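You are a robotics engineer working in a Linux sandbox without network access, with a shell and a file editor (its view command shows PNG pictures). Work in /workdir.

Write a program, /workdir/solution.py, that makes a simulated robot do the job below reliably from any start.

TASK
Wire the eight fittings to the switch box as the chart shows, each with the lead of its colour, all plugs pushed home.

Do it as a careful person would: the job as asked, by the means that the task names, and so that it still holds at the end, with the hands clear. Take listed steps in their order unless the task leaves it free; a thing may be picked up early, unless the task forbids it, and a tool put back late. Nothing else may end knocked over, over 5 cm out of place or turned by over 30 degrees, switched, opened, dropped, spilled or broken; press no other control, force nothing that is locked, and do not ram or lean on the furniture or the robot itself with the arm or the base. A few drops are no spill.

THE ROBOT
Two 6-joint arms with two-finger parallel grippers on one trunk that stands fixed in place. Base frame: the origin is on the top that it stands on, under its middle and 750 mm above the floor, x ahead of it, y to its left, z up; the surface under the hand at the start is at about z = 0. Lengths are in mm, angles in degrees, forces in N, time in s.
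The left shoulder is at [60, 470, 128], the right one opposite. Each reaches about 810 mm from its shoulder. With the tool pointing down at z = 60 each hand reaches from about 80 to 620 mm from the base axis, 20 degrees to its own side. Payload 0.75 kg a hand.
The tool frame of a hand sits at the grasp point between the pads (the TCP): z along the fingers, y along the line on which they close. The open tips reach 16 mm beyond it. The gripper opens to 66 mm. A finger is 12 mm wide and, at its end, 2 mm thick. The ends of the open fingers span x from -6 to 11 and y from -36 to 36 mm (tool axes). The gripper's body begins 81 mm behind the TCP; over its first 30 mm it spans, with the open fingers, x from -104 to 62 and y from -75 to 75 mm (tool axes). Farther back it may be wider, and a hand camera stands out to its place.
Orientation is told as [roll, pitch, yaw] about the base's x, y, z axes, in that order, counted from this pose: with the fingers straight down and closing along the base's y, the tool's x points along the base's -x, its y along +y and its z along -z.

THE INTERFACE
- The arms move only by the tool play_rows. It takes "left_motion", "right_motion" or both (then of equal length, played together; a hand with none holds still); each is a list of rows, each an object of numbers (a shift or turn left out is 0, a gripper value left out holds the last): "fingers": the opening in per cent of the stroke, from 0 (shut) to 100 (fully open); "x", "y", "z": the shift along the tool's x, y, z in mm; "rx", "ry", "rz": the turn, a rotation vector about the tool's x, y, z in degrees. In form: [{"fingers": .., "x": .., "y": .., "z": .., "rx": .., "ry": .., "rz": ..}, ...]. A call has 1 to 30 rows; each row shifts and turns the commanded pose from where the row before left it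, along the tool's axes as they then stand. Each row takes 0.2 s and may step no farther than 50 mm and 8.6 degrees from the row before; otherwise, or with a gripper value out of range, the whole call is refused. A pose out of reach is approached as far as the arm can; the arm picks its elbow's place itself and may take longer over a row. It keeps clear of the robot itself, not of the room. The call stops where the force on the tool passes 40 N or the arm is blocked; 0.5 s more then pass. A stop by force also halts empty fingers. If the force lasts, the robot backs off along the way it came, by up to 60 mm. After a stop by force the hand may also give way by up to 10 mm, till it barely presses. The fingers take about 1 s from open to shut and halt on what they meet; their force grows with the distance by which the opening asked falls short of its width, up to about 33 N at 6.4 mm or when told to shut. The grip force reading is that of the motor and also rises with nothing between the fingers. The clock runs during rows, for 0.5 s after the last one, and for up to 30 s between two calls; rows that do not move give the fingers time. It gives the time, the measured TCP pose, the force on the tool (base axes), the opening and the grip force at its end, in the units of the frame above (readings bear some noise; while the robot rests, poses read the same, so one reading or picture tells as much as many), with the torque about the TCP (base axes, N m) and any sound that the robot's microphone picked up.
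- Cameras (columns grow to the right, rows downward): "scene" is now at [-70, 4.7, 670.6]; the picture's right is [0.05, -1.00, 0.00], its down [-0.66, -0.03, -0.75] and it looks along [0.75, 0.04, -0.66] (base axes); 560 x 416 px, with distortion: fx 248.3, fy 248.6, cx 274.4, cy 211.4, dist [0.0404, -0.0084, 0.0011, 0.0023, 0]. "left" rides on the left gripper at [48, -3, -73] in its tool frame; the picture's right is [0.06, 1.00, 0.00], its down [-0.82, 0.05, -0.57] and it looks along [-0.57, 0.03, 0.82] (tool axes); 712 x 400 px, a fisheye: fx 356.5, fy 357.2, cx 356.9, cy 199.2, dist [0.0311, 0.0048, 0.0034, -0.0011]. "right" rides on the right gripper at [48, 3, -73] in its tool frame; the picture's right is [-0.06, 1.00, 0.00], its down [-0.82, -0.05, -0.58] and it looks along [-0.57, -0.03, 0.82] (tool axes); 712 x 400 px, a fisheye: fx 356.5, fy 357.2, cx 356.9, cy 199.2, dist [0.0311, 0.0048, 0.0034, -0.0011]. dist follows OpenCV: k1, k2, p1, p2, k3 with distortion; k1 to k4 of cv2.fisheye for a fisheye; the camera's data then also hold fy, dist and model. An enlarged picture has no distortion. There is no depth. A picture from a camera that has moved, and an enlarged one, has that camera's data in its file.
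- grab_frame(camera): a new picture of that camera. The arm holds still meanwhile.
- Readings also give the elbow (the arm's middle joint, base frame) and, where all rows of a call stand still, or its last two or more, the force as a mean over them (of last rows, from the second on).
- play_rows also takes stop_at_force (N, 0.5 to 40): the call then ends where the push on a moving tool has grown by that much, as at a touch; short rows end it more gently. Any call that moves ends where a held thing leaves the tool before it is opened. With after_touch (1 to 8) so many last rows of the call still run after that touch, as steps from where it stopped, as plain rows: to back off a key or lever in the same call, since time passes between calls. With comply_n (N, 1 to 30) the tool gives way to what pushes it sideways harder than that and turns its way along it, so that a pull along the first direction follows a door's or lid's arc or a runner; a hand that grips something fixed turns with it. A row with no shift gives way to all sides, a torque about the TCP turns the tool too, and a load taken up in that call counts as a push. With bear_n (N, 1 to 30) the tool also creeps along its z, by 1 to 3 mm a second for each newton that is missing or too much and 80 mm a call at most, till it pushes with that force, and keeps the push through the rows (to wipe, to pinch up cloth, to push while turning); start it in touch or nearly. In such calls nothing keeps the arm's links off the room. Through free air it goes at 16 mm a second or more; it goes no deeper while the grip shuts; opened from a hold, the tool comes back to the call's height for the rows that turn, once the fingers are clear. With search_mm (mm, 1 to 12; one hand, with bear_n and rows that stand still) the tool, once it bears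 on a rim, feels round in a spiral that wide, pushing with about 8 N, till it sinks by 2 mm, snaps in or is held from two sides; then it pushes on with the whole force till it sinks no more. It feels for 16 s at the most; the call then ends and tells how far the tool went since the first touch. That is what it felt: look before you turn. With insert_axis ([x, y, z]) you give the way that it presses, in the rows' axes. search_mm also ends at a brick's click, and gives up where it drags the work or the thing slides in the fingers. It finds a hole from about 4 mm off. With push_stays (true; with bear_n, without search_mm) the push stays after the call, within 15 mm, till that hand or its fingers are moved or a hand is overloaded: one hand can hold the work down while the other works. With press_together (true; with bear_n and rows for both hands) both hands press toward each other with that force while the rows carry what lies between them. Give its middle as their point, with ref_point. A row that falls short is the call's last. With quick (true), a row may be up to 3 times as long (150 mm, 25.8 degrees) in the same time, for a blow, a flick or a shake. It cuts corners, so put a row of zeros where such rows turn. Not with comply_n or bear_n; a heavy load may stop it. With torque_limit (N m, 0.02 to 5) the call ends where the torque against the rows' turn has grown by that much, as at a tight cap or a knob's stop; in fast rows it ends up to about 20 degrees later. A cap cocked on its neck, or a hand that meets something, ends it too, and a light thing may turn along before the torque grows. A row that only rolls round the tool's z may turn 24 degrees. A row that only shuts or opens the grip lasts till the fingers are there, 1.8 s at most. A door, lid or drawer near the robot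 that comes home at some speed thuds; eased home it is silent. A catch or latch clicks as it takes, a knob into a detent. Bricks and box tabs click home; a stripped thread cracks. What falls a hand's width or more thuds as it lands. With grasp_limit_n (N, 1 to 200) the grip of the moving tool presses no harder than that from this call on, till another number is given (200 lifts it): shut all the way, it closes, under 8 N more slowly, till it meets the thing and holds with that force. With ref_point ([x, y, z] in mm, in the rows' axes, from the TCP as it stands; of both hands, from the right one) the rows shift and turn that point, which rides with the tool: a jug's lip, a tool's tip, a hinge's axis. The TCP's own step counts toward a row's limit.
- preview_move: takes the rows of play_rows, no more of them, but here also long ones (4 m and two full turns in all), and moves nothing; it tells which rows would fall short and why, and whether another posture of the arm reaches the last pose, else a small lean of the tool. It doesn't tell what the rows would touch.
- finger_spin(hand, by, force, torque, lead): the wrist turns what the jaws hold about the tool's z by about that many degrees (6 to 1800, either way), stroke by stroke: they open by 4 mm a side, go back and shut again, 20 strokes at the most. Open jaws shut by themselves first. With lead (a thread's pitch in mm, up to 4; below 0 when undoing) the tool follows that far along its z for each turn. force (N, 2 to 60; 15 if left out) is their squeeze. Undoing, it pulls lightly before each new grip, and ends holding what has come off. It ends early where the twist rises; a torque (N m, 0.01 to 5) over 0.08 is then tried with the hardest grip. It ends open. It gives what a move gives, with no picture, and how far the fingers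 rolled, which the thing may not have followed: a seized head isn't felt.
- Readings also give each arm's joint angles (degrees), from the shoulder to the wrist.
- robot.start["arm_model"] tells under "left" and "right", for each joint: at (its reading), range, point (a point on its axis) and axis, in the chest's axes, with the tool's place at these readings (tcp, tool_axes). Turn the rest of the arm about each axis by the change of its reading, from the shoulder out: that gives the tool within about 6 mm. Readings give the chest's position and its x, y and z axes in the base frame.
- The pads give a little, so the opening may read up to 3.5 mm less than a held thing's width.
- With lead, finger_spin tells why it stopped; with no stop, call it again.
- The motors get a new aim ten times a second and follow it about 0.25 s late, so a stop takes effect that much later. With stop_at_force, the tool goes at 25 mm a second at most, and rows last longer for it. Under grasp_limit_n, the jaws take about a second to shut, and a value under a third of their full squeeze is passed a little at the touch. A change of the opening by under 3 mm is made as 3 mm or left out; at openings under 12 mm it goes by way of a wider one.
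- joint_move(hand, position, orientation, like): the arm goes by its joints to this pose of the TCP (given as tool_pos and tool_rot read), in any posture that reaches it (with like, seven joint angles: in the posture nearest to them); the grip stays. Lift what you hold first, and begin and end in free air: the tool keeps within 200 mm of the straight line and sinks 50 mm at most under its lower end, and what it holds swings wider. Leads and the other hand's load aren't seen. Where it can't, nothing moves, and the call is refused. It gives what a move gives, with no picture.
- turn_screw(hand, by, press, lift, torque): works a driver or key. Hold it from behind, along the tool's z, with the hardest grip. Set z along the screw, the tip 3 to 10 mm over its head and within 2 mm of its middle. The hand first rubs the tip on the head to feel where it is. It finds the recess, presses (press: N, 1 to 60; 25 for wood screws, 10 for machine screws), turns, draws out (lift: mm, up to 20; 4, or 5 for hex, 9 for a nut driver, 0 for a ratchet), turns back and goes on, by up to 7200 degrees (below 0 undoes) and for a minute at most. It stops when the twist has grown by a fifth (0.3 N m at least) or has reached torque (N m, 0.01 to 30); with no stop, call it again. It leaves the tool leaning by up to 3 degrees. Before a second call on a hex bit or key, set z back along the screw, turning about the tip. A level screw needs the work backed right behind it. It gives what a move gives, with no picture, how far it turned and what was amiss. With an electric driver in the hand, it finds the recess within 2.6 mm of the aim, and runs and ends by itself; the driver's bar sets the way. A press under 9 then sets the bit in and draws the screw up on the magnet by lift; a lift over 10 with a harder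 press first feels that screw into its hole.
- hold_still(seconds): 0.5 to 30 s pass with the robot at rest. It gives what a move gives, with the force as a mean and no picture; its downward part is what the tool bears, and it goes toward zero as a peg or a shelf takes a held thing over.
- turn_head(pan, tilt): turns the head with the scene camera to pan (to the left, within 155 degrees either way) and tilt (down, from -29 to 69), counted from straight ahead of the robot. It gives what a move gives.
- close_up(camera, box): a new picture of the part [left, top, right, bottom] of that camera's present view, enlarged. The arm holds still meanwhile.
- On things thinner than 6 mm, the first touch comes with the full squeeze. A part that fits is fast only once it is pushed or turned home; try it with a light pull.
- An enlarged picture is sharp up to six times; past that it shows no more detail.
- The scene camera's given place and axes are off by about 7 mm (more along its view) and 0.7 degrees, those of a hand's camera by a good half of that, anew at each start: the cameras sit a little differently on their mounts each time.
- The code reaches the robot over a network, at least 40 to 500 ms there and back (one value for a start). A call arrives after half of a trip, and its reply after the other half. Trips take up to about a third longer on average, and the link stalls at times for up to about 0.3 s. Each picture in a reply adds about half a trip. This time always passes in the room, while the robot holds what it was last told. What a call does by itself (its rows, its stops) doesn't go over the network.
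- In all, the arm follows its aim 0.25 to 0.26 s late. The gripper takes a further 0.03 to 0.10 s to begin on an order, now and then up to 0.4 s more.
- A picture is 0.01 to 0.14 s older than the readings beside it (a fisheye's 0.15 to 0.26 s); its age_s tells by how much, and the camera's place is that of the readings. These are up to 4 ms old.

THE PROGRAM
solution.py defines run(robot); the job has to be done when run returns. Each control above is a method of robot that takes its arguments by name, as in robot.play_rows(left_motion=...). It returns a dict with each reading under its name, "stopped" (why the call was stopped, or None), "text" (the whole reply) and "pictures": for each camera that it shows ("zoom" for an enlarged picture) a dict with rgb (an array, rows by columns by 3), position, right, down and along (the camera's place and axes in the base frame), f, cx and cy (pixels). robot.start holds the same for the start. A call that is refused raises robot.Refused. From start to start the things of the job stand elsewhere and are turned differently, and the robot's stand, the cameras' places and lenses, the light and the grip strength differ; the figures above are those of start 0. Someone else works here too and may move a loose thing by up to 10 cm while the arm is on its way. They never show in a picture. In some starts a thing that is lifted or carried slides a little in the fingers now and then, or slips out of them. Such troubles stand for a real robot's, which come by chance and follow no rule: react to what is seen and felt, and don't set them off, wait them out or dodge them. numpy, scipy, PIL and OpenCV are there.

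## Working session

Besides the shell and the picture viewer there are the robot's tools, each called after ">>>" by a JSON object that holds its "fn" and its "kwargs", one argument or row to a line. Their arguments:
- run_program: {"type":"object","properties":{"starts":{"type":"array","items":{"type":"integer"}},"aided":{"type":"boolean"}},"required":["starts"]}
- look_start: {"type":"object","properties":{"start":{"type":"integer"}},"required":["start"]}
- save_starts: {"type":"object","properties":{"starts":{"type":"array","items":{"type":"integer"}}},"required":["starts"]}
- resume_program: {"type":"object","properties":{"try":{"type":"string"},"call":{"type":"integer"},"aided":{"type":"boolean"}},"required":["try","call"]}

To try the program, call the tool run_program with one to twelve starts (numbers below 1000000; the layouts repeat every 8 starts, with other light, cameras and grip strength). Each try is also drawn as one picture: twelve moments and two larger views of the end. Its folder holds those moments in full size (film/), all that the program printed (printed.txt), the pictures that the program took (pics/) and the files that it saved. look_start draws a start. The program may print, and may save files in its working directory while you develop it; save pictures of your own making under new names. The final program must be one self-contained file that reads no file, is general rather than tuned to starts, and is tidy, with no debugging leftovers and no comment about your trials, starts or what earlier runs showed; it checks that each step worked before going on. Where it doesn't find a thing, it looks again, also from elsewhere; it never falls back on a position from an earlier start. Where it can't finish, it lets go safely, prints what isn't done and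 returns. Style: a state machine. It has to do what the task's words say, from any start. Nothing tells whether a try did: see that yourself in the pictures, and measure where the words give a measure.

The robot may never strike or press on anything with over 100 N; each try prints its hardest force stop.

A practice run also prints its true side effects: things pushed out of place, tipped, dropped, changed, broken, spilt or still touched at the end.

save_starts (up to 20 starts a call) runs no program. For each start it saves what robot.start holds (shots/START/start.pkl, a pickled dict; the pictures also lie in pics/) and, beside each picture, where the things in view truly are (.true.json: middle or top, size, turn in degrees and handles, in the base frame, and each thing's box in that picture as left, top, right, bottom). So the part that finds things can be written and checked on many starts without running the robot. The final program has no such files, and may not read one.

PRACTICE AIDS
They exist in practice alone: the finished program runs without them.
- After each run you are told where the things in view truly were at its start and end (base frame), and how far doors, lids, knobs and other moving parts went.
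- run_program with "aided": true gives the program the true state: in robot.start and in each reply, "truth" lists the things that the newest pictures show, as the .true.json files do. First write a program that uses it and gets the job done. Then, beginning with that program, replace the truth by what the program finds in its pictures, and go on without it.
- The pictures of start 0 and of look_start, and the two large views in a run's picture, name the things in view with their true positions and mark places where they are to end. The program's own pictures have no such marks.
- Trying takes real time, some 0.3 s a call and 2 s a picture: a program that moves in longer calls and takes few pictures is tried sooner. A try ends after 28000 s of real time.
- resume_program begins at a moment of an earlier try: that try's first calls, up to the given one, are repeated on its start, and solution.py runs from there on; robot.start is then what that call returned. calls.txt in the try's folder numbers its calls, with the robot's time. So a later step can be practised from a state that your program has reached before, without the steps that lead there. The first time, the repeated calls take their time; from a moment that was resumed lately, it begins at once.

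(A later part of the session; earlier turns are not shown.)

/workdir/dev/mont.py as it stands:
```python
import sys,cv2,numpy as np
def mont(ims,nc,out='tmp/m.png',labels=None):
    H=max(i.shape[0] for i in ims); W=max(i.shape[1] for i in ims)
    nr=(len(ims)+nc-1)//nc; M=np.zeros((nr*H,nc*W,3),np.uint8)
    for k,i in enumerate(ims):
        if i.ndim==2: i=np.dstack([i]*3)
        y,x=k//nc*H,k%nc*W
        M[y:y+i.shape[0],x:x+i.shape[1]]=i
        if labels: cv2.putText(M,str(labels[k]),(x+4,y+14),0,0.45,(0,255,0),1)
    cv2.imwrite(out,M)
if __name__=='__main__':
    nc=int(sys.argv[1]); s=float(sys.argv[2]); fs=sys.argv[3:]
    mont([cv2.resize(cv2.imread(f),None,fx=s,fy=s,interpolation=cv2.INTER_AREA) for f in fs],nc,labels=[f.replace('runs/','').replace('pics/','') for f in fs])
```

```bash
cd /workdir; ls; ls src dev runs; wc -l src/*.py dev/x3.py; cat src/a_head.py src/b_view.py
```

```text
dev
pics
runs
shots
solution.py
src
start0
tmp
dev:
an_err.py
an_fric.py
an_fric2.py
ba0.py
ba1.py
ba2.py
ba3.py
ba4.py
ba5.py
exp_fric.py
font.py
geo.py
kin.py
lib.py
mont.py
show.py
t_geo.py
t_top.py
tips.py
view.py
x1.py
x2.py
x3.py

runs:
002_start1
003_start0
004_start0
005_start0
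006_start1
006_start2
006_start3
006_start4
006_start5
006_start6
006_start7
006_start8
009_start4
010_start4
011_start13
011_start4
012_start13
012_start4
013_start4
014_start4
015_start4
016_start4
017_start4

src:
a_head.py
b_view.py
c_marks.py
d_arm.py
e_plug.py
   92 src/a_head.py
  129 src/b_view.py
  106 src/c_marks.py
  247 src/d_arm.py
  104 src/e_plug.py
   96 dev/x3.py
  774 total
"""Wires the eight fittings to the switch box as the chart shows.

Lengths are in mm, angles in degrees, forces in N. Poses are 4 x 4 matrices. The board's frame has its
origin under the middle of the switch box, x along the box and away from the robot, and z as in the base.
"""
import itertools

import cv2
import numpy as np
from scipy.optimize import least_squares
from scipy.spatial.transform import Rotation as Rot

SIDES = {"left": 1, "right": -1}
UP = np.array([0.0, 0.0, 1.0])

# The board and what stands on it.
PANEL_Z = 36.3
FITTINGS = {  # name: (side, place in its row, width of its label, width of the label's text)
    "BOW LIGHT": (-1, 0, 63.1, 55.8), "HORN": (-1, 1, 34.4, 29.5),
    "SOUNDER": (-1, 2, 55.2, 48.4), "BILGE PUMP": (-1, 3, 63.1, 56.0),
    "STERN LIGHT": (1, 0, 63.1, 55.8), "RADIO": (1, 1, 41.3, 35.6),
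    "CAMERA": (1, 2, 48.1, 42.1), "BLOWER": (1, 3, 48.2, 42.4),
}
SOCKETS = {name: np.array([-113.0 + 70 * k, 100 * side, 36.5]) for name, (side, k, _, _) in FITTINGS.items()}
SOCKETS.update({str(n + 1): np.array([-90.0 + 60 * (n // 2), 52 * (n % 2) - 26, 36.5]) for n in range(8)})
RAILS = {(side, k): np.array([-122.5 + 35 * k, 235 * side, 24]) for side in (-1, 1) for k in range(8)}

# A plug's frame: the origin where the pin leaves the barrel, z up the barrel, x toward the cable.
BARREL_HEIGHT, BARREL_RADIUS, TOP_RADIUS, PIN_LENGTH, BOOT_HEIGHT = 24.0, 7.0, 6.0, 9.5, 12.0

# The inner face of an open finger, in the tool's frame.
FINGER_OUTLINE = np.array([[20.2, 33, -14.6], [9.4, 33, 16], [-1, 33, 16], [-6.3, 33, -14.6]])


class Trouble(Exception):
    """A step did not work out."""


# ---------------------------------------------------------------- poses

def turn(vector):
    return Rot.from_rotvec(vector, degrees=True).as_matrix()


def turn_of(R):
    return Rot.from_matrix(R).as_rotvec(degrees=True)


def pose(position, R=None):
    T = np.eye(4)
    T[:3, 3] = position
    T[:3, :3] = np.eye(3) if R is None else R
    return T


def from_angles(angles):
    return Rot.from_euler("xyz", angles, degrees=True).as_matrix() @ np.diag([-1.0, 1.0, -1.0])


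def to_angles(R):
    return Rot.from_matrix(R @ np.diag([-1.0, 1.0, -1.0])).as_euler("xyz", degrees=True)


def inverse(T):
    return np.linalg.inv(T)


def carried(T, points):
    return np.asarray(points, float) @ T[:3, :3].T + T[:3, 3]


def nudged(T, step):
    """The pose shifted by step[:3] and turned about its own origin by step[3:]."""
    return pose(T[:3, 3] + step[:3], turn(step[3:]) @ T[:3, :3])


def gap(T, goal):
    """The step that nudges T to the goal."""
    return np.r_[goal[:3, 3] - T[:3, 3], turn_of(goal[:3, :3] @ T[:3, :3].T)]


def raised(T, height):
    return pose(T[:3, 3] + height * UP, T[:3, :3])


def unit(v):
    return v / np.maximum(np.linalg.norm(v, axis=-1, keepdims=True), 1e-9)


def length(v):
    return np.linalg.norm(v, axis=-1)


# ---------------------------------------------------------------- pictures

class View:
    """A picture with its lens and its camera's pose T in some frame."""

    def __init__(self, picture):
        self.rgb = np.asarray(picture["rgb"], np.float32)
        self.grey = self.rgb.mean(2)
        self.model = picture.get("model")
        self.f = np.array([picture["f"], picture.get("fy", picture["f"])], float)
        self.c = np.array([picture["cx"], picture["cy"]], float)
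        self.dist = np.array(picture.get("dist", []), float)
        axes = np.array([picture["right"], picture["down"], picture["along"]], float).T
        self.read = pose(picture["position"], Rot.from_matrix(axes).as_matrix())
        self.T = self.read

    def project(self, points, T=None):
        T = self.T if T is None else T
        X = (np.asarray(points, float) - T[:3, 3]) @ T[:3, :3]
        if self.model == "fisheye":
            r = np.hypot(X[..., 0], X[..., 1]) + 1e-9
            t = np.minimum(np.arctan2(r, X[..., 2]), 1.5)
            xy = X[..., :2] * (t * np.polyval([*self.dist[::-1], 1], t * t) / r)[..., None]
        else:
            xy = X[..., :2] / np.maximum(X[..., 2:], 1e-3)
            if self.model == "radial":
                k1, k2, p1, p2, k3 = self.dist
                x, y = np.moveaxis(np.clip(xy, -1.8, 1.8), -1, 0)
                r2 = x * x + y * y
                g = np.polyval([k3, k2, k1, 1], r2)
                xy = np.stack([x * g + 2 * p1 * x * y + p2 * (r2 + 2 * x * x),
                               y * g + 2 * p2 * x * y + p1 * (r2 + 2 * y * y)], -1)
        return xy * self.f + self.c

    def rays(self, pixels):
        K = np.array([[self.f[0], 0, self.c[0]], [0, self.f[1], self.c[1]], [0, 0, 1]])
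        undo = cv2.fisheye.undistortPoints if self.model == "fisheye" else cv2.undistortPoints
        flat = undo(np.asarray(pixels, float).reshape(-1, 1, 2), K, self.dist if self.model else None)
        return unit(np.c_[flat[:, 0], np.ones(len(flat))] @ self.T[:3, :3].T)

    def at_height(self, pixels, z):
        rays = self.rays(pixels)
        return self.T[:3, 3] + rays * ((z - self.T[2, 3]) / rays[:, 2])[:, None]

    def inside(self, pixels, margin=0):
        size = np.array(self.grey.shape[::-1])
        return np.all((pixels >= margin) & (pixels <= size - 1 - margin), -1)

    def sample(self, image, points):
        """The image's values where a 2-D array of points is seen."""
        pixels = self.project(points).astype(np.float32)
        return cv2.remap(image, pixels[..., 0], pixels[..., 1], cv2.INTER_LINEAR, borderMode=cv2.BORDER_REPLICATE)


def grid(centre, shape, scale, down=(1, 0, 0), right=(0, 1, 0)):
    """Points of a flat patch of the given shape, at scale pixels to the mm."""
    rows, columns = ((np.arange(n) - (n - 1) / 2) / scale for n in shape)
    return np.asarray(centre, float) + rows[:, None, None] * np.asarray(down) + columns[None, :, None] * np.asarray(right)


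def peaks(scores, count, apart):
    """The best places of a score map, from its middle and to a fraction of a pixel, each with its score."""
    scores, found = scores.copy(), []
    for _ in range(count):
        i, j = np.unravel_index(np.argmax(scores), scores.shape)
        if 0 < i < scores.shape[0] - 1 and 0 < j < scores.shape[1] - 1:
            lines = scores[i - 1:i + 2, j], scores[i, j - 1:j + 2]
            fine = [(c - a) / (2 * max(2 * b - a - c, 1e-6)) for a, b, c in lines]
            found.append((np.array([i, j]) + fine - (np.array(scores.shape) - 1) / 2, float(scores[i, j])))
        scores[max(i - apart, 0):i + apart + 1, max(j - apart, 0):j + apart + 1] = -1
    return found


# Bold sans lettering as strokes: advance, then lines of x,y in hundredths of the font's size
# (capitals are 69 high). A line that begins with ~ is drawn as a smooth curve.
GLYPHS = {
    " ": (28, ""),
    "A": (72, "8,-4 35,70|37,70 64,-4|20,23 52,23"),
    "B": (72, "14,-9 14,78|~14,63 44,63 57,60 57,41 44,36 14,36|~14,36 46,36 61,31 61,9 46,5 14,5"),
    "C": (72, "~62,50 56,64 22,66 11,48 11,21 22,3 55,4 63,20"),
    "D": (72, "14,-9 14,78|~14,63 36,63 61,58 61,11 38,6 14,6"),
    "E": (67, "14,-9 14,78|14,63 56,63|14,35 53,35|14,6 58,6"),
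    "G": (78, "~63,51 57,64 22,66 11,48 11,21 22,3 52,3 64,13|64,13 64,31 44,31"),
    "H": (72, "14,-9 14,78|58,-9 58,78|14,35 58,35"),
    "I": (28, "14,-9 14,78"),
    "L": (61, "14,-9 14,78|14,6 53,6"),
    "M": (83, "13,-9 13,78|70,-9 70,78|19,70 42,2 65,70"),
    "N": (72, "13,-9 13,78|59,-9 59,78|15,70 57,-1"),
    "O": (78, "~39,64 22,64 11,48 11,21 22,5 39,5|~39,64 56,64 66,48 66,21 56,5 39,5"),
    "P": (67, "14,-9 14,78|~14,63 42,63 56,59 56,35 42,30 14,30"),
    "R": (72, "14,-9 14,78|~14,63 45,63 59,59 59,37 45,32 14,32|42,31 64,-4"),
    "S": (67, "~54,53 50,64 18,65 10,49 20,39 47,32 58,22 51,4 15,4 10,16"),
    "T": (61, "30,-9 30,63|6,63 55,63"),
    "U": (72, "~13,78 13,24 16,4 55,4 59,24 59,78"),
    "W": (94, "7,73 26,-2|27,-2 47,70 67,-2|68,-2 87,73"),
    "X": (67, "10,73 60,-4|57,73 6,-4"),
    "Y": (67, "7,73 33,30 60,73|33,30 33,-9"),
    "1": (56, "30,78 30,5|11,5 48,5|28,64 12,53"),
    "2": (56, "~10,53 14,65 40,65 45,47 34,35 16,21 10,5|10,5 47,5"),
    "3": (56, "~10,54 15,65 40,65 45,48 36,36 25,35|~25,35 38,35 47,26 43,4 15,4 9,16"),
    "4": (56, "39,-9 39,78|36,68 6,20|6,19 49,19"),
    "5": (56, "44,64 15,64 13,35|~13,35 26,42 44,40 47,16 38,4 15,4 10,14"),
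    "6": (56, "~44,57 38,66 17,64 10,44 10,20 17,4 39,4 46,18 42,38 22,41 12,28"),
    "7": (56, "9,63 45,63|~45,61 32,42 23,18 23,-9"),
    "8": (56, "~28,36 13,41 11,58 20,65 36,65 45,58 43,41 28,36|~28,36 11,31 8,12 18,4 38,4 48,12 45,31 28,36"),
}


def lettering(text, width, height, scale):
    """Coverage (0 to 1) of a text that fills width x height mm (one may be None), at scale pixels to the mm."""
    canvas = np.zeros((69 * 2, 200 * len(text)), np.uint8)
    left = 0
    for letter in text:
        advance, strokes = GLYPHS[letter]
        for stroke in filter(None, strokes.split("|")):
            line = np.array([p.split(",") for p in stroke.lstrip("~").split()], float)
            for _ in range(3 * stroke.startswith("~")):
                cut = np.stack([0.75 * line[:-1] + 0.25 * line[1:], 0.25 * line[:-1] + 0.75 * line[1:]], 1)
                line = np.vstack([line[0], cut.reshape(-1, 2), line[-1]])
            points = np.round((line * [1, -1] + [left, 69]) * 2).astype(np.int32)
            cv2.polylines(canvas, [points], False, 255, 25)
        left += advance
    inked = np.flatnonzero(canvas.any(0))
    canvas = canvas[:, inked[0]:inked[-1] + 1].astype(np.float32) / 255
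    aspect = canvas.shape[1] / canvas.shape[0]
    width, height = width or height * aspect, height or width / aspect
    return cv2.resize(canvas, (round(width * scale), round(height * scale)), interpolation=cv2.INTER_AREA)
```

```bash
cd /workdir; cat src/c_marks.py src/d_arm.py
```

```text
# ---------------------------------------------------------------- marks on the board

MARK_SCALE = 4


def label_picture(text, width, text_width):
    """A white label with its text, on a rim of the grey block."""
    ink = lettering(text, text_width, None, MARK_SCALE)
    rim = round(1.5 * MARK_SCALE)
    plate = np.ones((round(13.2 * MARK_SCALE), round(width * MARK_SCALE)), np.float32)
    i, j = (np.array(plate.shape) - ink.shape) // 2
    plate[i:i + ink.shape[0], j:j + ink.shape[1]] -= 0.85 * ink
    return np.pad(plate, rim, constant_values=0.3)


def board_marks():
    """The printed marks, each as (place, picture): whole ones, and ones cut into short pieces."""
    whole = [(np.array([-123.1, -0.3, PANEL_Z]), np.pad(lettering("SWITCH BOX", 61.8, None, MARK_SCALE), 8))]
    for name, place in SOCKETS.items():
        if name in FITTINGS:
            side, k, width, text_width = FITTINGS[name]
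            whole.append((np.array([-90.2 + 70 * k, 94 * side, PANEL_Z]), label_picture(name, width, text_width)))
        else:
            digit = np.pad(lettering(name, None, 12.3, MARK_SCALE), 12)
            whole.append((np.array([place[0] + 17.8, place[1] - 0.3, PANEL_Z]), digit))
    pieces = []
    for place, picture in whole:
        count = max(1, round(picture.shape[1] / MARK_SCALE / 20))
        cuts = np.linspace(0, picture.shape[1], count + 1).round().astype(int)
        for a, b in zip(cuts, cuts[1:]):
            pieces.append((place + [0, (a + b - picture.shape[1]) / 2 / MARK_SCALE, 0], picture[:, a:b]))
    return whole, pieces


WHOLE_MARKS, SHORT_MARKS = board_marks()


def find_mark(view, place, picture, radius, count=1, scale=MARK_SCALE, blur=0.0):
    """Where, within the radius, a mark seems to lie if the view's pose is right, with the scores."""
    pixels = view.project([place, place + [1, 0, 0], place + [0, 1, 0]])
    if not view.inside(pixels[0], 6):
        return []
    footprint = length(np.linalg.pinv((pixels[1:] - pixels[0]).T))
    if footprint.max() > 2.2:
        return []
    sigma = np.hypot(0.8 * footprint, blur) * scale
    picture = cv2.resize(picture, None, fx=scale / MARK_SCALE, fy=scale / MARK_SCALE, interpolation=cv2.INTER_AREA)
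    picture = cv2.GaussianBlur(picture, (0, 0), sigmaX=sigma[1], sigmaY=sigma[0])
    patch = view.sample(view.grey, grid(place, np.array(picture.shape) + 2 * int(radius * scale), scale))
    if blur:
        patch = cv2.GaussianBlur(patch, (0, 0), blur * scale)
    scores = cv2.matchTemplate(patch, picture, cv2.TM_CCOEFF_NORMED)
    return [(place + [*(offset / scale), 0], score) for offset, score in peaks(scores, count, 6 * scale)]


def agreeing_marks(view, radius):
    """Whole marks, looked for far and wide, that fit one shift and turn of the board: (places, pixels)."""
    found = [(place, seen, score) for place, picture in WHOLE_MARKS
             for seen, score in find_mark(view, place, picture, radius, 3, 1, 1.0) if score > 0.55]
    if not found:
        return np.zeros((0, 3)), np.zeros((0, 2))
    places, seen, scores = map(np.array, zip(*found))
    a, b = places[:, :2] @ [1, 1j], seen[:, :2] @ [1, 1j]
    best = np.zeros(len(a), bool)
    for i, j in itertools.combinations(range(len(a)), 2):
        if abs(a[i] - a[j]) > 45:
            factor = (b[i] - b[j]) / (a[i] - a[j])
            agree = np.abs(b[i] + factor * (a - a[i]) - b) < 6
            if abs(factor - 1) < 0.3 and (scores - 0.4) @ agree > (scores - 0.4) @ best:
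                best = agree
    return places[best], view.project(seen[best])


def near_marks(view, radius):
    """Pieces of marks found close to where they are expected: (places, pixels)."""
    found = [(place, seen) for place, picture in SHORT_MARKS
             for seen, score in find_mark(view, place, picture, radius) if score > 0.78]
    places, seen = np.array(found).reshape(-1, 2, 3).transpose(1, 0, 2)
    return places, view.project(seen)


def fingertip_shift(view, grey, mount):
    """How far the open fingertips lie from where the camera's given mount puts them, with a score."""
    tips, pixels, scores = [], [], []
    half, reach = np.array([25, 30]), 45
    for side in (-1, 1):
        outline = FINGER_OUTLINE * [1, side, 1]
        tip = outline[1:3].mean(0)
        line = np.concatenate([np.linspace(a, b, 8) for a, b in zip(outline, outline[1:])])
        middle = view.project(tip, mount).round().astype(int)
        shape = np.full(4 * (2 * half[::-1] + 1), 255, np.uint8)
        cv2.fillPoly(shape, [np.round((view.project(line, mount) - middle + half + 0.5) * 4 - 0.5).astype(np.int32)], 0)
        shape = cv2.resize(shape, 2 * half + 1, interpolation=cv2.INTER_AREA).astype(np.float32)
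        (left, top), (right, bottom) = middle - half - reach, middle + half + reach + 1
        patch = grey[top:bottom, left:right]
        dark = np.percentile(patch, 12)
        patch = np.clip(patch, dark + 10, dark + 50)
        match = cv2.matchTemplate(patch, cv2.GaussianBlur(shape, (0, 0), 1), cv2.TM_CCOEFF_NORMED)
        offset, score = (peaks(match, 1, 3) or [(np.zeros(2), 0.0)])[0]
        tips.append(tip)
        pixels.append(view.project(tip, mount) + offset[::-1])
        scores.append(score)
    fit = least_squares(lambda shift: (view.project(np.array(tips) + shift, mount) - pixels).ravel(), np.zeros(3))
    return fit.x, min(scores) if np.abs(fit.fun).max() < 3 else 0.0


# ---------------------------------------------------------------- the arms

JOINTS = [0, 1, 3, 4, 5, 6]
STIFFNESS = np.array([43.0, 265, 227, 78, 37, 10])  # N m per radian


class Chain:
    """An arm's kinematics in the base frame."""

    def __init__(self, start, side):
        model, chest = start["arm_model"][side], np.array(start["chest position"])
        self.at = np.array(model["at"])[JOINTS]
        self.range = np.array(model["range"])[JOINTS]
        self.points = np.array(model["point"])[JOINTS] + chest
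        self.axes = unit(np.array(model["axis"])[JOINTS])
        self.tool = pose(model["tcp"] + chest, Rot.from_matrix(np.array(model["tool_axes"]).T).as_matrix())
        self.wrist = carried(inverse(self.tool), self.points[4])
        self.stretch = length(self.points[2] - self.points[1]) + length(self.points[4] - self.points[2])

    def forward(self, q):
        """The tool's pose, its Jacobian and a point of each joint."""
        T, points, axes = np.eye(4), [], []
        for point, axis, R in zip(self.points, self.axes, turn(self.axes * (q - self.at)[:, None])):
            points.append(carried(T, point))
            axes.append(T[:3, :3] @ axis)
            T = T @ pose(point - R @ point, R)
        T, points, axes = T @ self.tool, np.array(points), np.array(axes)
        return T, np.vstack([np.radians(np.cross(axes, T[:3, 3] - points)).T, axes.T]), points

    def solve(self, T, q):
        """The joint angles near q that give the pose, or None."""
        for _ in range(40):
            reached, jacobian, _ = self.forward(q)
            error = gap(reached, T)
            if np.abs(error).max() < 2e-3:
                return q
            step = np.linalg.solve(jacobian.T @ jacobian + 1e-4 * np.eye(6), jacobian.T @ error)
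            q = np.clip(q + step * min(1, 20 / np.abs(step).max()), *self.range.T)
        return None


class Arm:
    """One arm with its camera. Its poses are the hand's true ones in the board's frame.

    A Kalman filter learns from the board's marks how these follow from the readings:
    hand = base @ chain(readings + offsets) @ flange.
    """

    def __init__(self, robot, side):
        self.robot, self.side = robot, side
        self.chain = Chain(robot.start, side)
        self.q = np.array(robot.start[f"{side}_joint angles"])[JOINTS]
        self.note(robot.start)
        self.mount = inverse(self.read) @ View(robot.start["pictures"][side]).read
        self.base, self.flange, self.offsets = np.eye(4), np.eye(4), np.zeros(6)
        self.doubt = np.diag(np.array([25, 25, 4, 0.5, 0.5, 4, 4, 4, 4, 1.5, 1.5, 1.5, 1, 1, 1.5, 2.5, 2.5, 2.5]) ** 2)
        self.q_seen = self.q
        self.lead = np.mean(self.play(self.q), 0)

    def note(self, reply):
        self.reply = reply
        self.read = pose(reply[f"{self.side}_tool_pos"], from_angles(reply[f"{self.side}_tool_rot"]))
        self.width = reply[f"{self.side}_gripper_width"]
        angles = np.array(reply[f"{self.side}_joint angles"])[JOINTS]
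        solved = self.chain.solve(self.read, angles)
        self.q = solved if solved is not None and np.abs(solved - angles).max() < 0.15 else angles

    def hand_at(self, q):
        return self.base @ self.chain.forward(q + self.offsets)[0] @ self.flange

    @property
    def hand(self):
        return self.hand_at(self.q)

    def joints_for(self, T, near=None):
        """The readings at which the hand has the pose, or None."""
        near = self.q if near is None else near
        q = self.chain.solve(inverse(self.base) @ T @ inverse(self.flange), near + self.offsets)
        return None if q is None else q - self.offsets

    # Moving

    def play(self, q):
        """By how much each joint's command leads its reading while it moves down, and while it moves up."""
        points = self.chain.forward(q)[2]
        reach = length((points[4] - points[0])[:2])
        return (np.array([-0.3, -0.0038 * reach, -1.1, -0.05, -0.05, -0.3]),
                np.array([0.3, -0.0008 * reach, -0.1, 0.2, 0.05, 0.3]))

    def send(self, rows, **options):
        self.note(self.robot.play_rows(**{f"{self.side}_motion": rows}, **options))
        return self.reply

    def move(self, *goals, pace=30.0, fingers=None, **options):
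        """Straight through the goals at pace mm a row; False if stopped."""
        path, T = [self.q], self.hand
        for goal in goals:
            step = gap(T, goal)
            count = int(np.ceil(max(length(step[:3]) / pace, length(step[3:]) / 6, 1e-3)))
            for k in range(1, count + 1):
                path.append(self.joints_for(nudged(T, step * k / count), path[-1]))
                if path[-1] is None:
                    raise Trouble(f"the {self.side} arm cannot reach that far")
            T = goal
        return self.follow(path, fingers, **options)

    def follow(self, path, fingers=None, **options):
        """Along a path of joint angles, taking up the joints' play ahead of the motion; False if stopped."""
        low, high = self.play(self.q)
        slack = 0.25 * (high - low) * (np.ptp(path, axis=0) < 0.02)
        aims, lead = [], np.clip(self.lead, low + slack, high - slack)
        for q, following in zip(path, path[1:]):
            low, high = self.play(following)
            share = np.clip(np.abs(following - q) / 0.2, 0, 1)
            lead = lead + share * (np.where(following > q, high, low) - lead)
            aims += [q + lead] * (not aims) + [following + lead]
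        if not self.aim(aims, fingers, **options):
            return False
        driven = np.abs(self.q - path[0]) > 0.2
        self.lead = np.clip(np.where(driven, lead, self.lead), *self.play(self.q))
        return True

    def aim(self, aims, fingers=None, **options):
        """Commands these joint angles one after the other; False if stopped."""
        poses = [self.chain.forward(aim)[0] for aim in [self.q + self.lead, *aims]]
        rows = [row for a, b in zip(poses, poses[1:]) for row in rows_between(a, b)] + [{"x": 0.0}] * 2
        if fingers is not None:
            rows[0] = {**rows[0], "fingers": fingers / 0.66}
        for first in range(0, len(rows), 30):
            if self.send(rows[first:first + 30], **options)["stopped"]:
                self.lead = np.mean(self.play(self.q), 0)
                return False
        self.lead = aims[-1] - self.q
        return True

    def press(self, point, depth, force):
        """Pushes a point that rides with the hand straight down by the depth, and on with the force."""
        goal = self.joints_for(raised(self.hand, -depth))
        if goal is None:
            raise Trouble(f"the {self.side} arm cannot reach that far")
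        T, jacobian, _ = self.chain.forward(self.q + self.offsets)
        lever = T[:3, :3] @ carried(self.flange, point)
        torque = np.degrees(jacobian[:3].T) @ -UP + jacobian[3:].T @ np.cross(lever, -UP)
        bend = np.degrees(force * torque / 1000 / STIFFNESS)
        low, high = self.play(self.q)
        lead = (low + high) / 2 + np.clip(bend / 0.5, -1, 1) * (high - low) / 2
        self.dbg=(goal+lead,torque*force/1000,jacobian)
        return self.aim([self.q + lead + share * (goal - self.q + bend) for share in np.linspace(0, 1, 9)])

    def relax(self):
        self.aim([self.q + np.mean(self.play(self.q), 0)])

    def go(self, *goals, **options):
        if not self.move(*goals, **options):
            raise Trouble(f"the {self.side} hand was stopped on its way")

    def trim(self, point, place, within):
        """Brings a point that rides with the hand over a place, by the wrist alone, which has little play."""
        for _ in range(5):
            error = (place - carried(self.hand, point))[:2]
            if length(error) < within:
                break
            effect = [(carried(self.hand_at(self.q + step), point) - carried(self.hand, point))[:2] for step in np.eye(6)[3:5]]
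            step = np.zeros(6)
            step[3:5] = np.clip(np.linalg.lstsq(np.array(effect).T, 0.8 * error, rcond=None)[0], -1.5, 1.5)
            if not self.follow([self.q, self.q + step]):
                break
        return length((place - carried(self.hand, point))[:2])

    def reaches(self, T):
        """By how much (mm) the arm is short of being stretched when the hand has the pose."""
        flange = inverse(self.base) @ T @ inverse(self.flange)
        return self.chain.stretch - length(carried(flange, self.chain.wrist) - self.chain.points[1])

    def grip(self, opening):
        self.send([{"fingers": opening / 0.66}] + [{"x": 0.0}] * 2)
        return self.width

    # Looking

    def picture(self):
        view = View(self.robot.grab_frame(camera=self.side)["pictures"][self.side])
        view.T = self.hand @ self.mount
        return view

    def zoom(self, view, point, half):
        """An enlarged picture of the part of the view around a point."""
        middle = np.clip(view.project(point), half, np.array(view.grey.shape[::-1]) - half)
        box = [int(v) for v in (*(middle - half), *(middle + half))]
        zoomed = View(self.robot.close_up(camera=self.side, box=box)["pictures"]["zoom"])
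        zoomed.T = view.T
        return zoomed

    def fix(self, view, wide=0):
        """Corrects the hand's pose by the marks in the view; tells how many were found."""
        drift = np.minimum(np.abs(self.q - self.q_seen), 20) * 0.001
        doubt = self.doubt + np.diag(np.r_[np.zeros(12), drift])
        hand = self.hand
        effect = np.zeros((6, 18))
        effect[:, :6] = np.eye(6)
        effect[:3, 3:6] = np.radians(np.cross(np.eye(3), hand[:3, 3])).T
        effect[:, 6:12] = np.kron(np.eye(2), hand[:3, :3])
        effect[:, 12:] = np.kron(np.eye(2), self.base[:3, :3]) @ self.chain.forward(self.q + self.offsets)[1]
        spread = effect @ doubt @ effect.T + np.diag([0.15, 0.15, 0.15, 0.05, 0.05, 0.05]) ** 2
        whiten = np.linalg.inv(np.linalg.cholesky(spread))

        def misfit(step):
            error = (view.project(places, nudged(hand, step) @ self.mount) - pixels) / 0.7
            damped = error * (np.log1p(length(error) ** 2 / 4) * 4 / (length(error) ** 2 + 1e-9))[:, None] ** 0.5
            return np.r_[(error if radius > 20 else damped).ravel(), whiten @ step]

        step = np.zeros(6)
        view.T = hand @ self.mount
        for radius in (wide, 10, 4) if wide else (7, 3):
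            places, pixels = agreeing_marks(view, radius) if radius > 20 else near_marks(view, radius)
            if len(places) < 3:
                break
            fit = least_squares(misfit, step)
            step = fit.x
            view.T = nudged(hand, step) @ self.mount
        count = int(np.sum(length(view.project(places) - pixels) < 2))
        if count < (7 if wide else 3):
            view.T = hand @ self.mount
            return 0
        gain = doubt @ effect.T @ np.linalg.inv(spread)
        change = gain @ step
        self.doubt = doubt - gain @ (spread - np.linalg.inv(fit.jac.T @ fit.jac)) @ gain.T
        self.base = pose(change[:3], turn(change[3:6])) @ self.base
        self.flange = self.flange @ pose(change[6:9], turn(change[9:12]))
        self.offsets = self.offsets + change[12:]
        self.flange = self.flange @ inverse(self.hand) @ nudged(hand, step)
        self.q_seen = self.q
        return count


def rows_between(a, b):
    """The rows that lead from one commanded pose to another."""
    step = gap(a, b)
    count = int(np.ceil(max(length(step[:3]) / 48, length(step[3:]) / 8.3, 1e-3)))
    rows = []
    for k in range(count):
        axes = nudged(a, step * k / count)[:3, :3]
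        values = np.r_[step[:3] @ axes, step[3:] @ axes] / count
        rows.append(dict(zip(("x", "y", "z", "rx", "ry", "rz"), values.tolist())))
    return rows
```

```bash
cd /workdir; cat src/e_plug.py dev/x3.py; cat dev/lib.py dev/show.py
```

```text
# ---------------------------------------------------------------- plugs


def circle(radius, height, count=72):
    angles = np.linspace(0, 2 * np.pi, count, endpoint=False)
    return np.c_[radius * np.cos(angles), radius * np.sin(angles), np.full(count, height)]


class Edges:
    """How strongly a picture's colour changes across given lines."""

    def __init__(self, view, blur):
        self.view = view
        logs = cv2.GaussianBlur(np.log(view.rgb + 25), (0, 0), blur)
        self.slopes = [cv2.Sobel(logs, -1, *order) * blur / 8 for order in ((1, 0), (0, 1))]

    def across(self, pixels, normals):
        at = pixels.reshape(-1, pixels.shape[-2], 2).astype(np.float32)
        x, y = (cv2.remap(slope, at[..., 0], at[..., 1], cv2.INTER_LINEAR).reshape(*pixels.shape[:-1], 3)
                for slope in self.slopes)
        change = length(x * normals[..., :1] + y * normals[..., 1:])
        along = length(y * normals[..., :1] - x * normals[..., 1:])
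        return np.tanh(np.maximum(change - along, 0) / 0.03)


def ring_normals(pixels):
    return unit(np.roll(pixels, -1, -2) - np.roll(pixels, 1, -2))[..., ::-1] * [1, -1]


def find_top(zoom, expected, reach, leeway):
    """A plug's pose from the rim of its top, and how much of that rim shows (0 to 1).

    It is looked for within reach (mm) of the expected pose; leeway tells by how much it may be
    shifted along and turned about its own axes.
    """
    rim = circle(TOP_RADIUS, 0)
    top = expected @ pose(BARREL_HEIGHT * UP)
    scale = length(zoom.project(carried(top, rim)) - zoom.project(top[:3, 3])).max() / TOP_RADIUS
    coarse, fine = Edges(zoom, 0.22 * scale), Edges(zoom, max(1.2, 0.09 * scale))
    sight = top[:3, 3] - zoom.T[:3, 3]
    steps = np.arange(-reach, reach + 0.1, 0.35) * scale
    shifts = np.stack(np.meshgrid(steps, steps), -1).reshape(-1, 1, 2)
    starts = []
    for nearer, lean in itertools.product(np.arange(-2, 2.1), (-1, 0, 1) if leeway[4] > 5 else (0,)):
        guess = pose(top[:3, 3] + unit(sight) * nearer * leeway[2], top[:3, :3] @ turn([0, lean * leeway[4], 0]))
        pixels = zoom.project(carried(guess, rim[::2]))
        scores = coarse.across(pixels + shifts, ring_normals(pixels)).mean(-1)
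        middle = zoom.project(guess[:3, 3]) + shifts[scores.argmax()]
        place = zoom.T[:3, 3] + zoom.rays(middle)[0] * length(guess[:3, 3] - zoom.T[:3, 3])
        starts.append((scores.max(), pose(place, guess[:3, :3])))
    best = (expected, 0.0)
    for _, guess in sorted(starts, key=lambda start: -start[0])[:4]:
        def placed(step):
            return top @ pose(step[:3], turn([*step[3:], 0]))

        offset = inverse(top) @ guess
        step = np.r_[offset[:3, 3], turn_of(offset[:3, :3])[:2]]
        for band in (0.7, 0.4, 0.25):
            pixels = zoom.project(carried(placed(step), rim))
            normals = ring_normals(pixels)
            offsets = np.linspace(-band, band, 29) * scale
            strength = fine.across(pixels + offsets[:, None, None] * normals, normals)
            weights = strength ** 4 * (np.abs(np.arange(29)[:, None] - strength.argmax(0)) < 6) + 1e-12
            edge = pixels + (offsets @ weights / weights.sum(0))[:, None] * normals
            trust = np.minimum(strength.max(0) * 2, 1) / (0.1 * scale)
            step = least_squares(
                lambda s: np.r_[np.sum((zoom.project(carried(placed(s), rim)) - edge) * normals, 1) * trust,
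                                s / np.array(leeway) * 0.5], step, loss="cauchy").x
        pixels = zoom.project(carried(placed(step), rim))
        score = float(np.sqrt(fine.across(pixels, ring_normals(pixels))).mean())
        if score > best[1]:
            best = placed(step) @ pose(-BARREL_HEIGHT * UP), score
    return best


def tint(rgb):
    """A colour without its brightness."""
    logs = np.log(np.asarray(rgb) + 12)
    return logs - logs.mean(-1, keepdims=True)


def top_colour(view, plug):
    points = carried(plug, np.stack([circle(radius, BARREL_HEIGHT, 12) for radius in (1.5, 3, 4.5)]))
    return np.median(view.sample(view.rgb, points), (0, 1))


def turned_to_boot(zoom, plug):
    """The plug's pose turned about its axis to where its cable is seen to leave it."""
    angles = np.arange(0, 360, 3.0)
    out = np.r_[np.linspace(9, 18, 10), np.linspace(22, 28, 4)]
    radius = np.where(out < 20, 3.4, 1.9)
    axis = np.stack([np.cos(np.radians(angles))[:, None] * out, np.sin(np.radians(angles))[:, None] * out,
                     np.full((len(angles), len(out)), BOOT_HEIGHT)], -1)
    points = carried(plug, axis)
    pixels = zoom.project(points)
    normals = unit(pixels[:, -1:] - pixels[:, :1])[..., ::-1] * [1, -1]
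    scale = zoom.f[0] / length(points - zoom.T[:3, 3])
    edges = Edges(zoom, 0.25 * scale.mean())
    sides = [edges.across(pixels + side * normals * (radius * scale)[..., None], normals) for side in (-1, 1)]
    alike = np.exp(-length(tint(zoom.sample(zoom.rgb, points)) - tint(top_colour(zoom, plug))) / 0.3)
    scores = (alike * (0.3 + np.sqrt(sides[0] * sides[1]))).mean(1)
    return plug @ pose(np.zeros(3), turn(angles[scores.argmax()] * UP)), scores


import pickle
np.set_printoptions(precision=1,suppress=True,linewidth=200)
G=np.array([3.0,0,7.5]); GRIP_H=15.0
def wrap(a): return (np.asarray(a)+180)%360-180
def heading(v): return np.degrees(np.arctan2(v[1],v[0]))
def upright(place,az): return pose(place,turn(az*UP))
def hold(tilt,skew):
    R=from_angles([0,-tilt,180+skew]); return pose(GRIP_H*UP-R@G,R)
LOG=[]
def look(a,tag,wide=0):
    h=a.hand; v=a.picture(); n=a.fix(v,wide)
    print(' ',tag,'marks',n,'corr',gap(h,a.hand),'t',a.reply['time'])
    LOG.append([tag,a.hand,a.mount,v,None,None]); return v
def top(a,v,P,reach,leeway,half=60):
    z=a.zoom(v,carried(P,14*UP),half); T,s=find_top(z,P,reach,leeway); LOG[-1][4:]=z,T
    print('    top %.2f'%s,T[:3,3],np.degrees(T[:2,2]),'off',gap(P,T)); return T,s,z
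def st(a,tag):
    r=a.reply; print(' ',tag,a.hand[:3,3],to_angles(a.hand[:3,:3]),'F',r[a.side+'_wrist_force'],'w',a.width,r[a.side+'_finger_force'],[l[:90] for l in r['text'].split('\n') if not l.startswith(('left','right','chest','head','time','stops so'))])
def setup(robot,side,centre):
    a=Arm(robot,side); s=SIDES[side]; a.base=pose([-centre[0],-centre[1],0]); greys=[]
    for p,o,w in [([-60,130*s,190],[0,0,-45*s],50),([0,130*s,150],[0,-10,-70*s],30),([-60,200*s,140],[0,0,-90*s],0),([30,100*s,130],[0,-25,-50*s],0),([0,330*s,140],[0,0,-70*s],0)]:
        a.move(pose(p,from_angles(o))); v=look(a,'survey',w); greys.append(v.grey)
    t,sc=fingertip_shift(v,np.max(greys,0),a.mount); print('tips',t,sc)
    a.mount=pose(-t)@a.mount; a.flange=a.flange@pose(t)
    return a
def view_pose(a,point,az,dist=150):
    for tilt in range(0,60,5):
        R=from_angles([0,-tilt,az]); ray=R@unit(np.array([-0.36,0,0.93]))
        T=pose(point-ray*dist-R@a.mount[:3,3],R)
        if a.reaches(T)>15: return T
def plan(a,P,dst,want):
    best=None
    for tilt in range(0,56,5):
        for skew in [*range(-40,41,10),*range(140,221,10)]:
            H=hold(tilt,skew); g=P@H; r1=a.reaches(raised(g,50))
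            if r1<5: continue
            az1=heading(g[:3,:3]@[0,1,0])-90; nat=heading(g[:3,3]-carried(a.base,a.chain.points[1]))
            if abs(wrap(az1-nat))>130: continue
            for dev in range(-60,61,10):
                Q=upright(dst,want+dev); t=Q@H; r2=a.reaches(raised(t,38))
                if r2<5 or abs(wrap(want+dev+180+skew-nat))>130: continue
                cost=(tilt/20)**2+(wrap(2*skew)/2/30)**2+(abs(wrap(skew))>90)+(dev/25)**2+sum(max(0,25-r)**2/100 for r in(r1,r2))
                if best is None or cost<best[0]: best=cost,tilt,skew,dev,H,Q,r1,r2
    print('  plan',best[:4],best[6:]); return best[4:6]
def overview(a):
    s=SIDES[a.side]; a.go(pose([-10,215*s,235],from_angles([0,20,-90*s])),fingers=66); look(a,'overview')
def highest(a,T,lift):
    while lift>0 and a.reaches(raised(T,lift))<5: lift-=5
    return raised(T,lift)
def transfer(a,src,dst,want,first):
    s=SIDES[a.side]; print(src,dst)
    P=upright(RAILS[src],90*s)
    a.go(view_pose(a,P[:3,3]+20*UP,-80*s),fingers=50); v=look(a,'find')
    P,sc,z=top(a,v,P,7,[4,4,1.5,6,6],90)
    if sc<0.7: raise Trouble('no plug')
    P,_=turned_to_boot(z,P); LOG[-1][5]=P; print('    boot',heading(P[:3,0]))
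    H,Q=plan(a,P,SOCKETS[dst],want); g=P@H; mid=carried(P,GRIP_H*UP)
    a.go(raised(g,45),raised(g,24),fingers=28); a.trim(G,mid,1.2)
    a.go(g,pace=8); print('    at',gap(a.hand,g),'trim',a.trim(G,mid,1.0))
    a.grip(0); st(a,'shut')
    a.go(raised(a.hand,16),pace=5); v=look(a,'pulled'); T,sc,z=top(a,v,a.hand@inverse(H),6,[3,0.7,2,2,8]); held=inverse(a.hand)@T
    t=Q@inverse(held); Z=84 if first else 105
    up=highest(a,a.hand,Z-T[2,3]); over=highest(a,t,Z-36.5); via=over.copy(); via[1,3]=185*s
    a.go(up,via,over,pace=20); st(a,'carried'); v=look(a,'over'); T,sc,z=top(a,v,a.hand@held,6,[3,0.7,2,2,8]); held=inverse(a.hand)@T
    t=Q@inverse(held); tip=carried(held,-PIN_LENGTH*UP)
    a.go(raised(t,PIN_LENGTH+4),pace=8); print('    at',carried(a.hand,tip)-Q[:3,3]); v=look(a,'above')
    print('    trim',a.trim(tip,Q[:3,3],0.6),carried(a.hand,tip)-Q[:3,3])
    a.go(raised(a.hand,-(carried(a.hand,tip)-Q[:3,3])[2]-7),pace=3); st(a,'enter'); print('    tip',carried(a.hand,tip)-Q[:3,3])
    v=look(a,'in'); T,sc,z=top(a,v,a.hand@held,6,[3,0.7,2,2,8])
    for F in (14,20,26):
        a.press(tip,max(0,(carried(a.hand,tip)-Q[:3,3])[2]+PIN_LENGTH),F); st(a,'press %d'%F)
        J=a.dbg[2]; W=-np.array(a.reply[a.side+'_wrist_force']); M=-np.array(a.reply[a.side+'_ft_torque'])
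        print('    tau',np.round(np.degrees(J[:3].T)@W/1000+J[3:].T@M,2).tolist(),'want',a.dbg[1].round(2).tolist(),'defl',(a.q+a.lead-a.dbg[0]).round(2).tolist(),'tip',carried(a.hand,tip)-Q[:3,3])
        if 'snap' in a.reply['text']: break
    a.relax(); st(a,'relaxed')
    v=look(a,'home'); T,sc,z=top(a,v,a.hand@held,6,[3,0.7,2,2,8])
    a.grip(26); a.go(highest(a,a.hand,45),pace=10)
def aim_for(dst,other):
    p,o=SOCKETS[dst],SOCKETS[other]; s=np.sign(p[1]); away=np.sign(p[0]-o[0])
    if dst in FITTINGS: return heading([0.45*away,s])
    gaps=np.array([-148,-78,-8,62,132.]); g=gaps[np.argmin(np.abs(gaps-(p[0]+(10 if abs(p[0]-o[0])<100 else -10)*away)))]
    return heading([g+8*away-p[0],74*s])
def run(robot):
    o=Arm(robot,'right'); o.move(pose([340,-330,280],from_angles([0,0,0])))
    try:
      for side,jobs in (('left',[(0,'2',1,'CAMERA'),(7,'8',6,'RADIO'),(2,'STERN LIGHT',3,'6'),(5,'BLOWER',4,'4')]),('right',[(0,'HORN',1,'5'),(7,'SOUNDER',6,'1'),(2,'3',3,'BILGE PUMP'),(4,'BOW LIGHT',5,'7')])):
        a=setup(robot,side,(460,25)); s=SIDES[side]
        for k1,d1,k2,d2 in jobs:
          for k,dst,other in((k1,d1,d2),(k2,d2,d1)):
            try: transfer(a,(s,k),dst,aim_for(dst,other),k==k1); overview(a)
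            except Trouble as e: print('TROUBLE',e); a.grip(40); a.move(highest(a,a.hand,50))
        a.move(pose([-100,350*s,280],from_angles([0,0,-45*s])))
    finally:
        sm=lambda v:v and {**v.__dict__,'rgb':v.rgb.astype(np.uint8),'grey':0}
        pickle.dump([(t,h,m,sm(v),sm(z),T) for t,h,m,v,z,T in LOG],open('log.pkl','wb'))
import glob,sys,pickle,os,time
sys.path.insert(0,'/workdir/dev')
for _f in sorted(glob.glob('/workdir/src/[a-y]_*.py')): exec(compile(open(_f).read(),_f,'exec'))
from mont import mont
np.set_printoptions(precision=2,suppress=True,linewidth=200)
def asview(d):
    if not d: return None
    v=View.__new__(View); v.__dict__.update(d); v.rgb=v.rgb.astype(np.float32); v.grey=v.rgb.mean(2); return v
def bgr(v): return np.ascontiguousarray(v.rgb[...,::-1]).clip(0,255).astype(np.uint8)
def dots(im,px,col=(0,0,255),r=1):
    for p in np.asarray(px).reshape(-1,2):
        if np.all(np.abs(p)<5000): cv2.circle(im,tuple(np.round(p*8).astype(int)),r*8,col,-1,cv2.LINE_AA,3)
exec(open('/workdir/dev/lib.py').read())
log=pickle.load(open(sys.argv[1]+'/log.pkl','rb')); tags=sys.argv[2].split(','); kind=sys.argv[3]; sc=float(sys.argv[4]); nc=int(sys.argv[5]); ims=[];labs=[]
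for i,(tag,hand,mount,v,z,T) in enumerate(log):
    if tag in tags or str(i) in tags:
        w=asview(z if kind=='z' else v)
        if w is None: continue
        im=bgr(w)
        if T is not None:
            dots(im,w.project(carried(T,circle(6,24,24))),r=2 if kind=='z' else 1); dots(im,w.project(carried(T,[[d,0,12] for d in range(8,30,2)])),(0,255,0),2 if kind=='z' else 1)
        ims.append(cv2.resize(im,None,fx=sc,fy=sc,interpolation=cv2.INTER_AREA)); labs.append('%d %s'%(i,tag))
mont(ims,nc,labels=labs)
```

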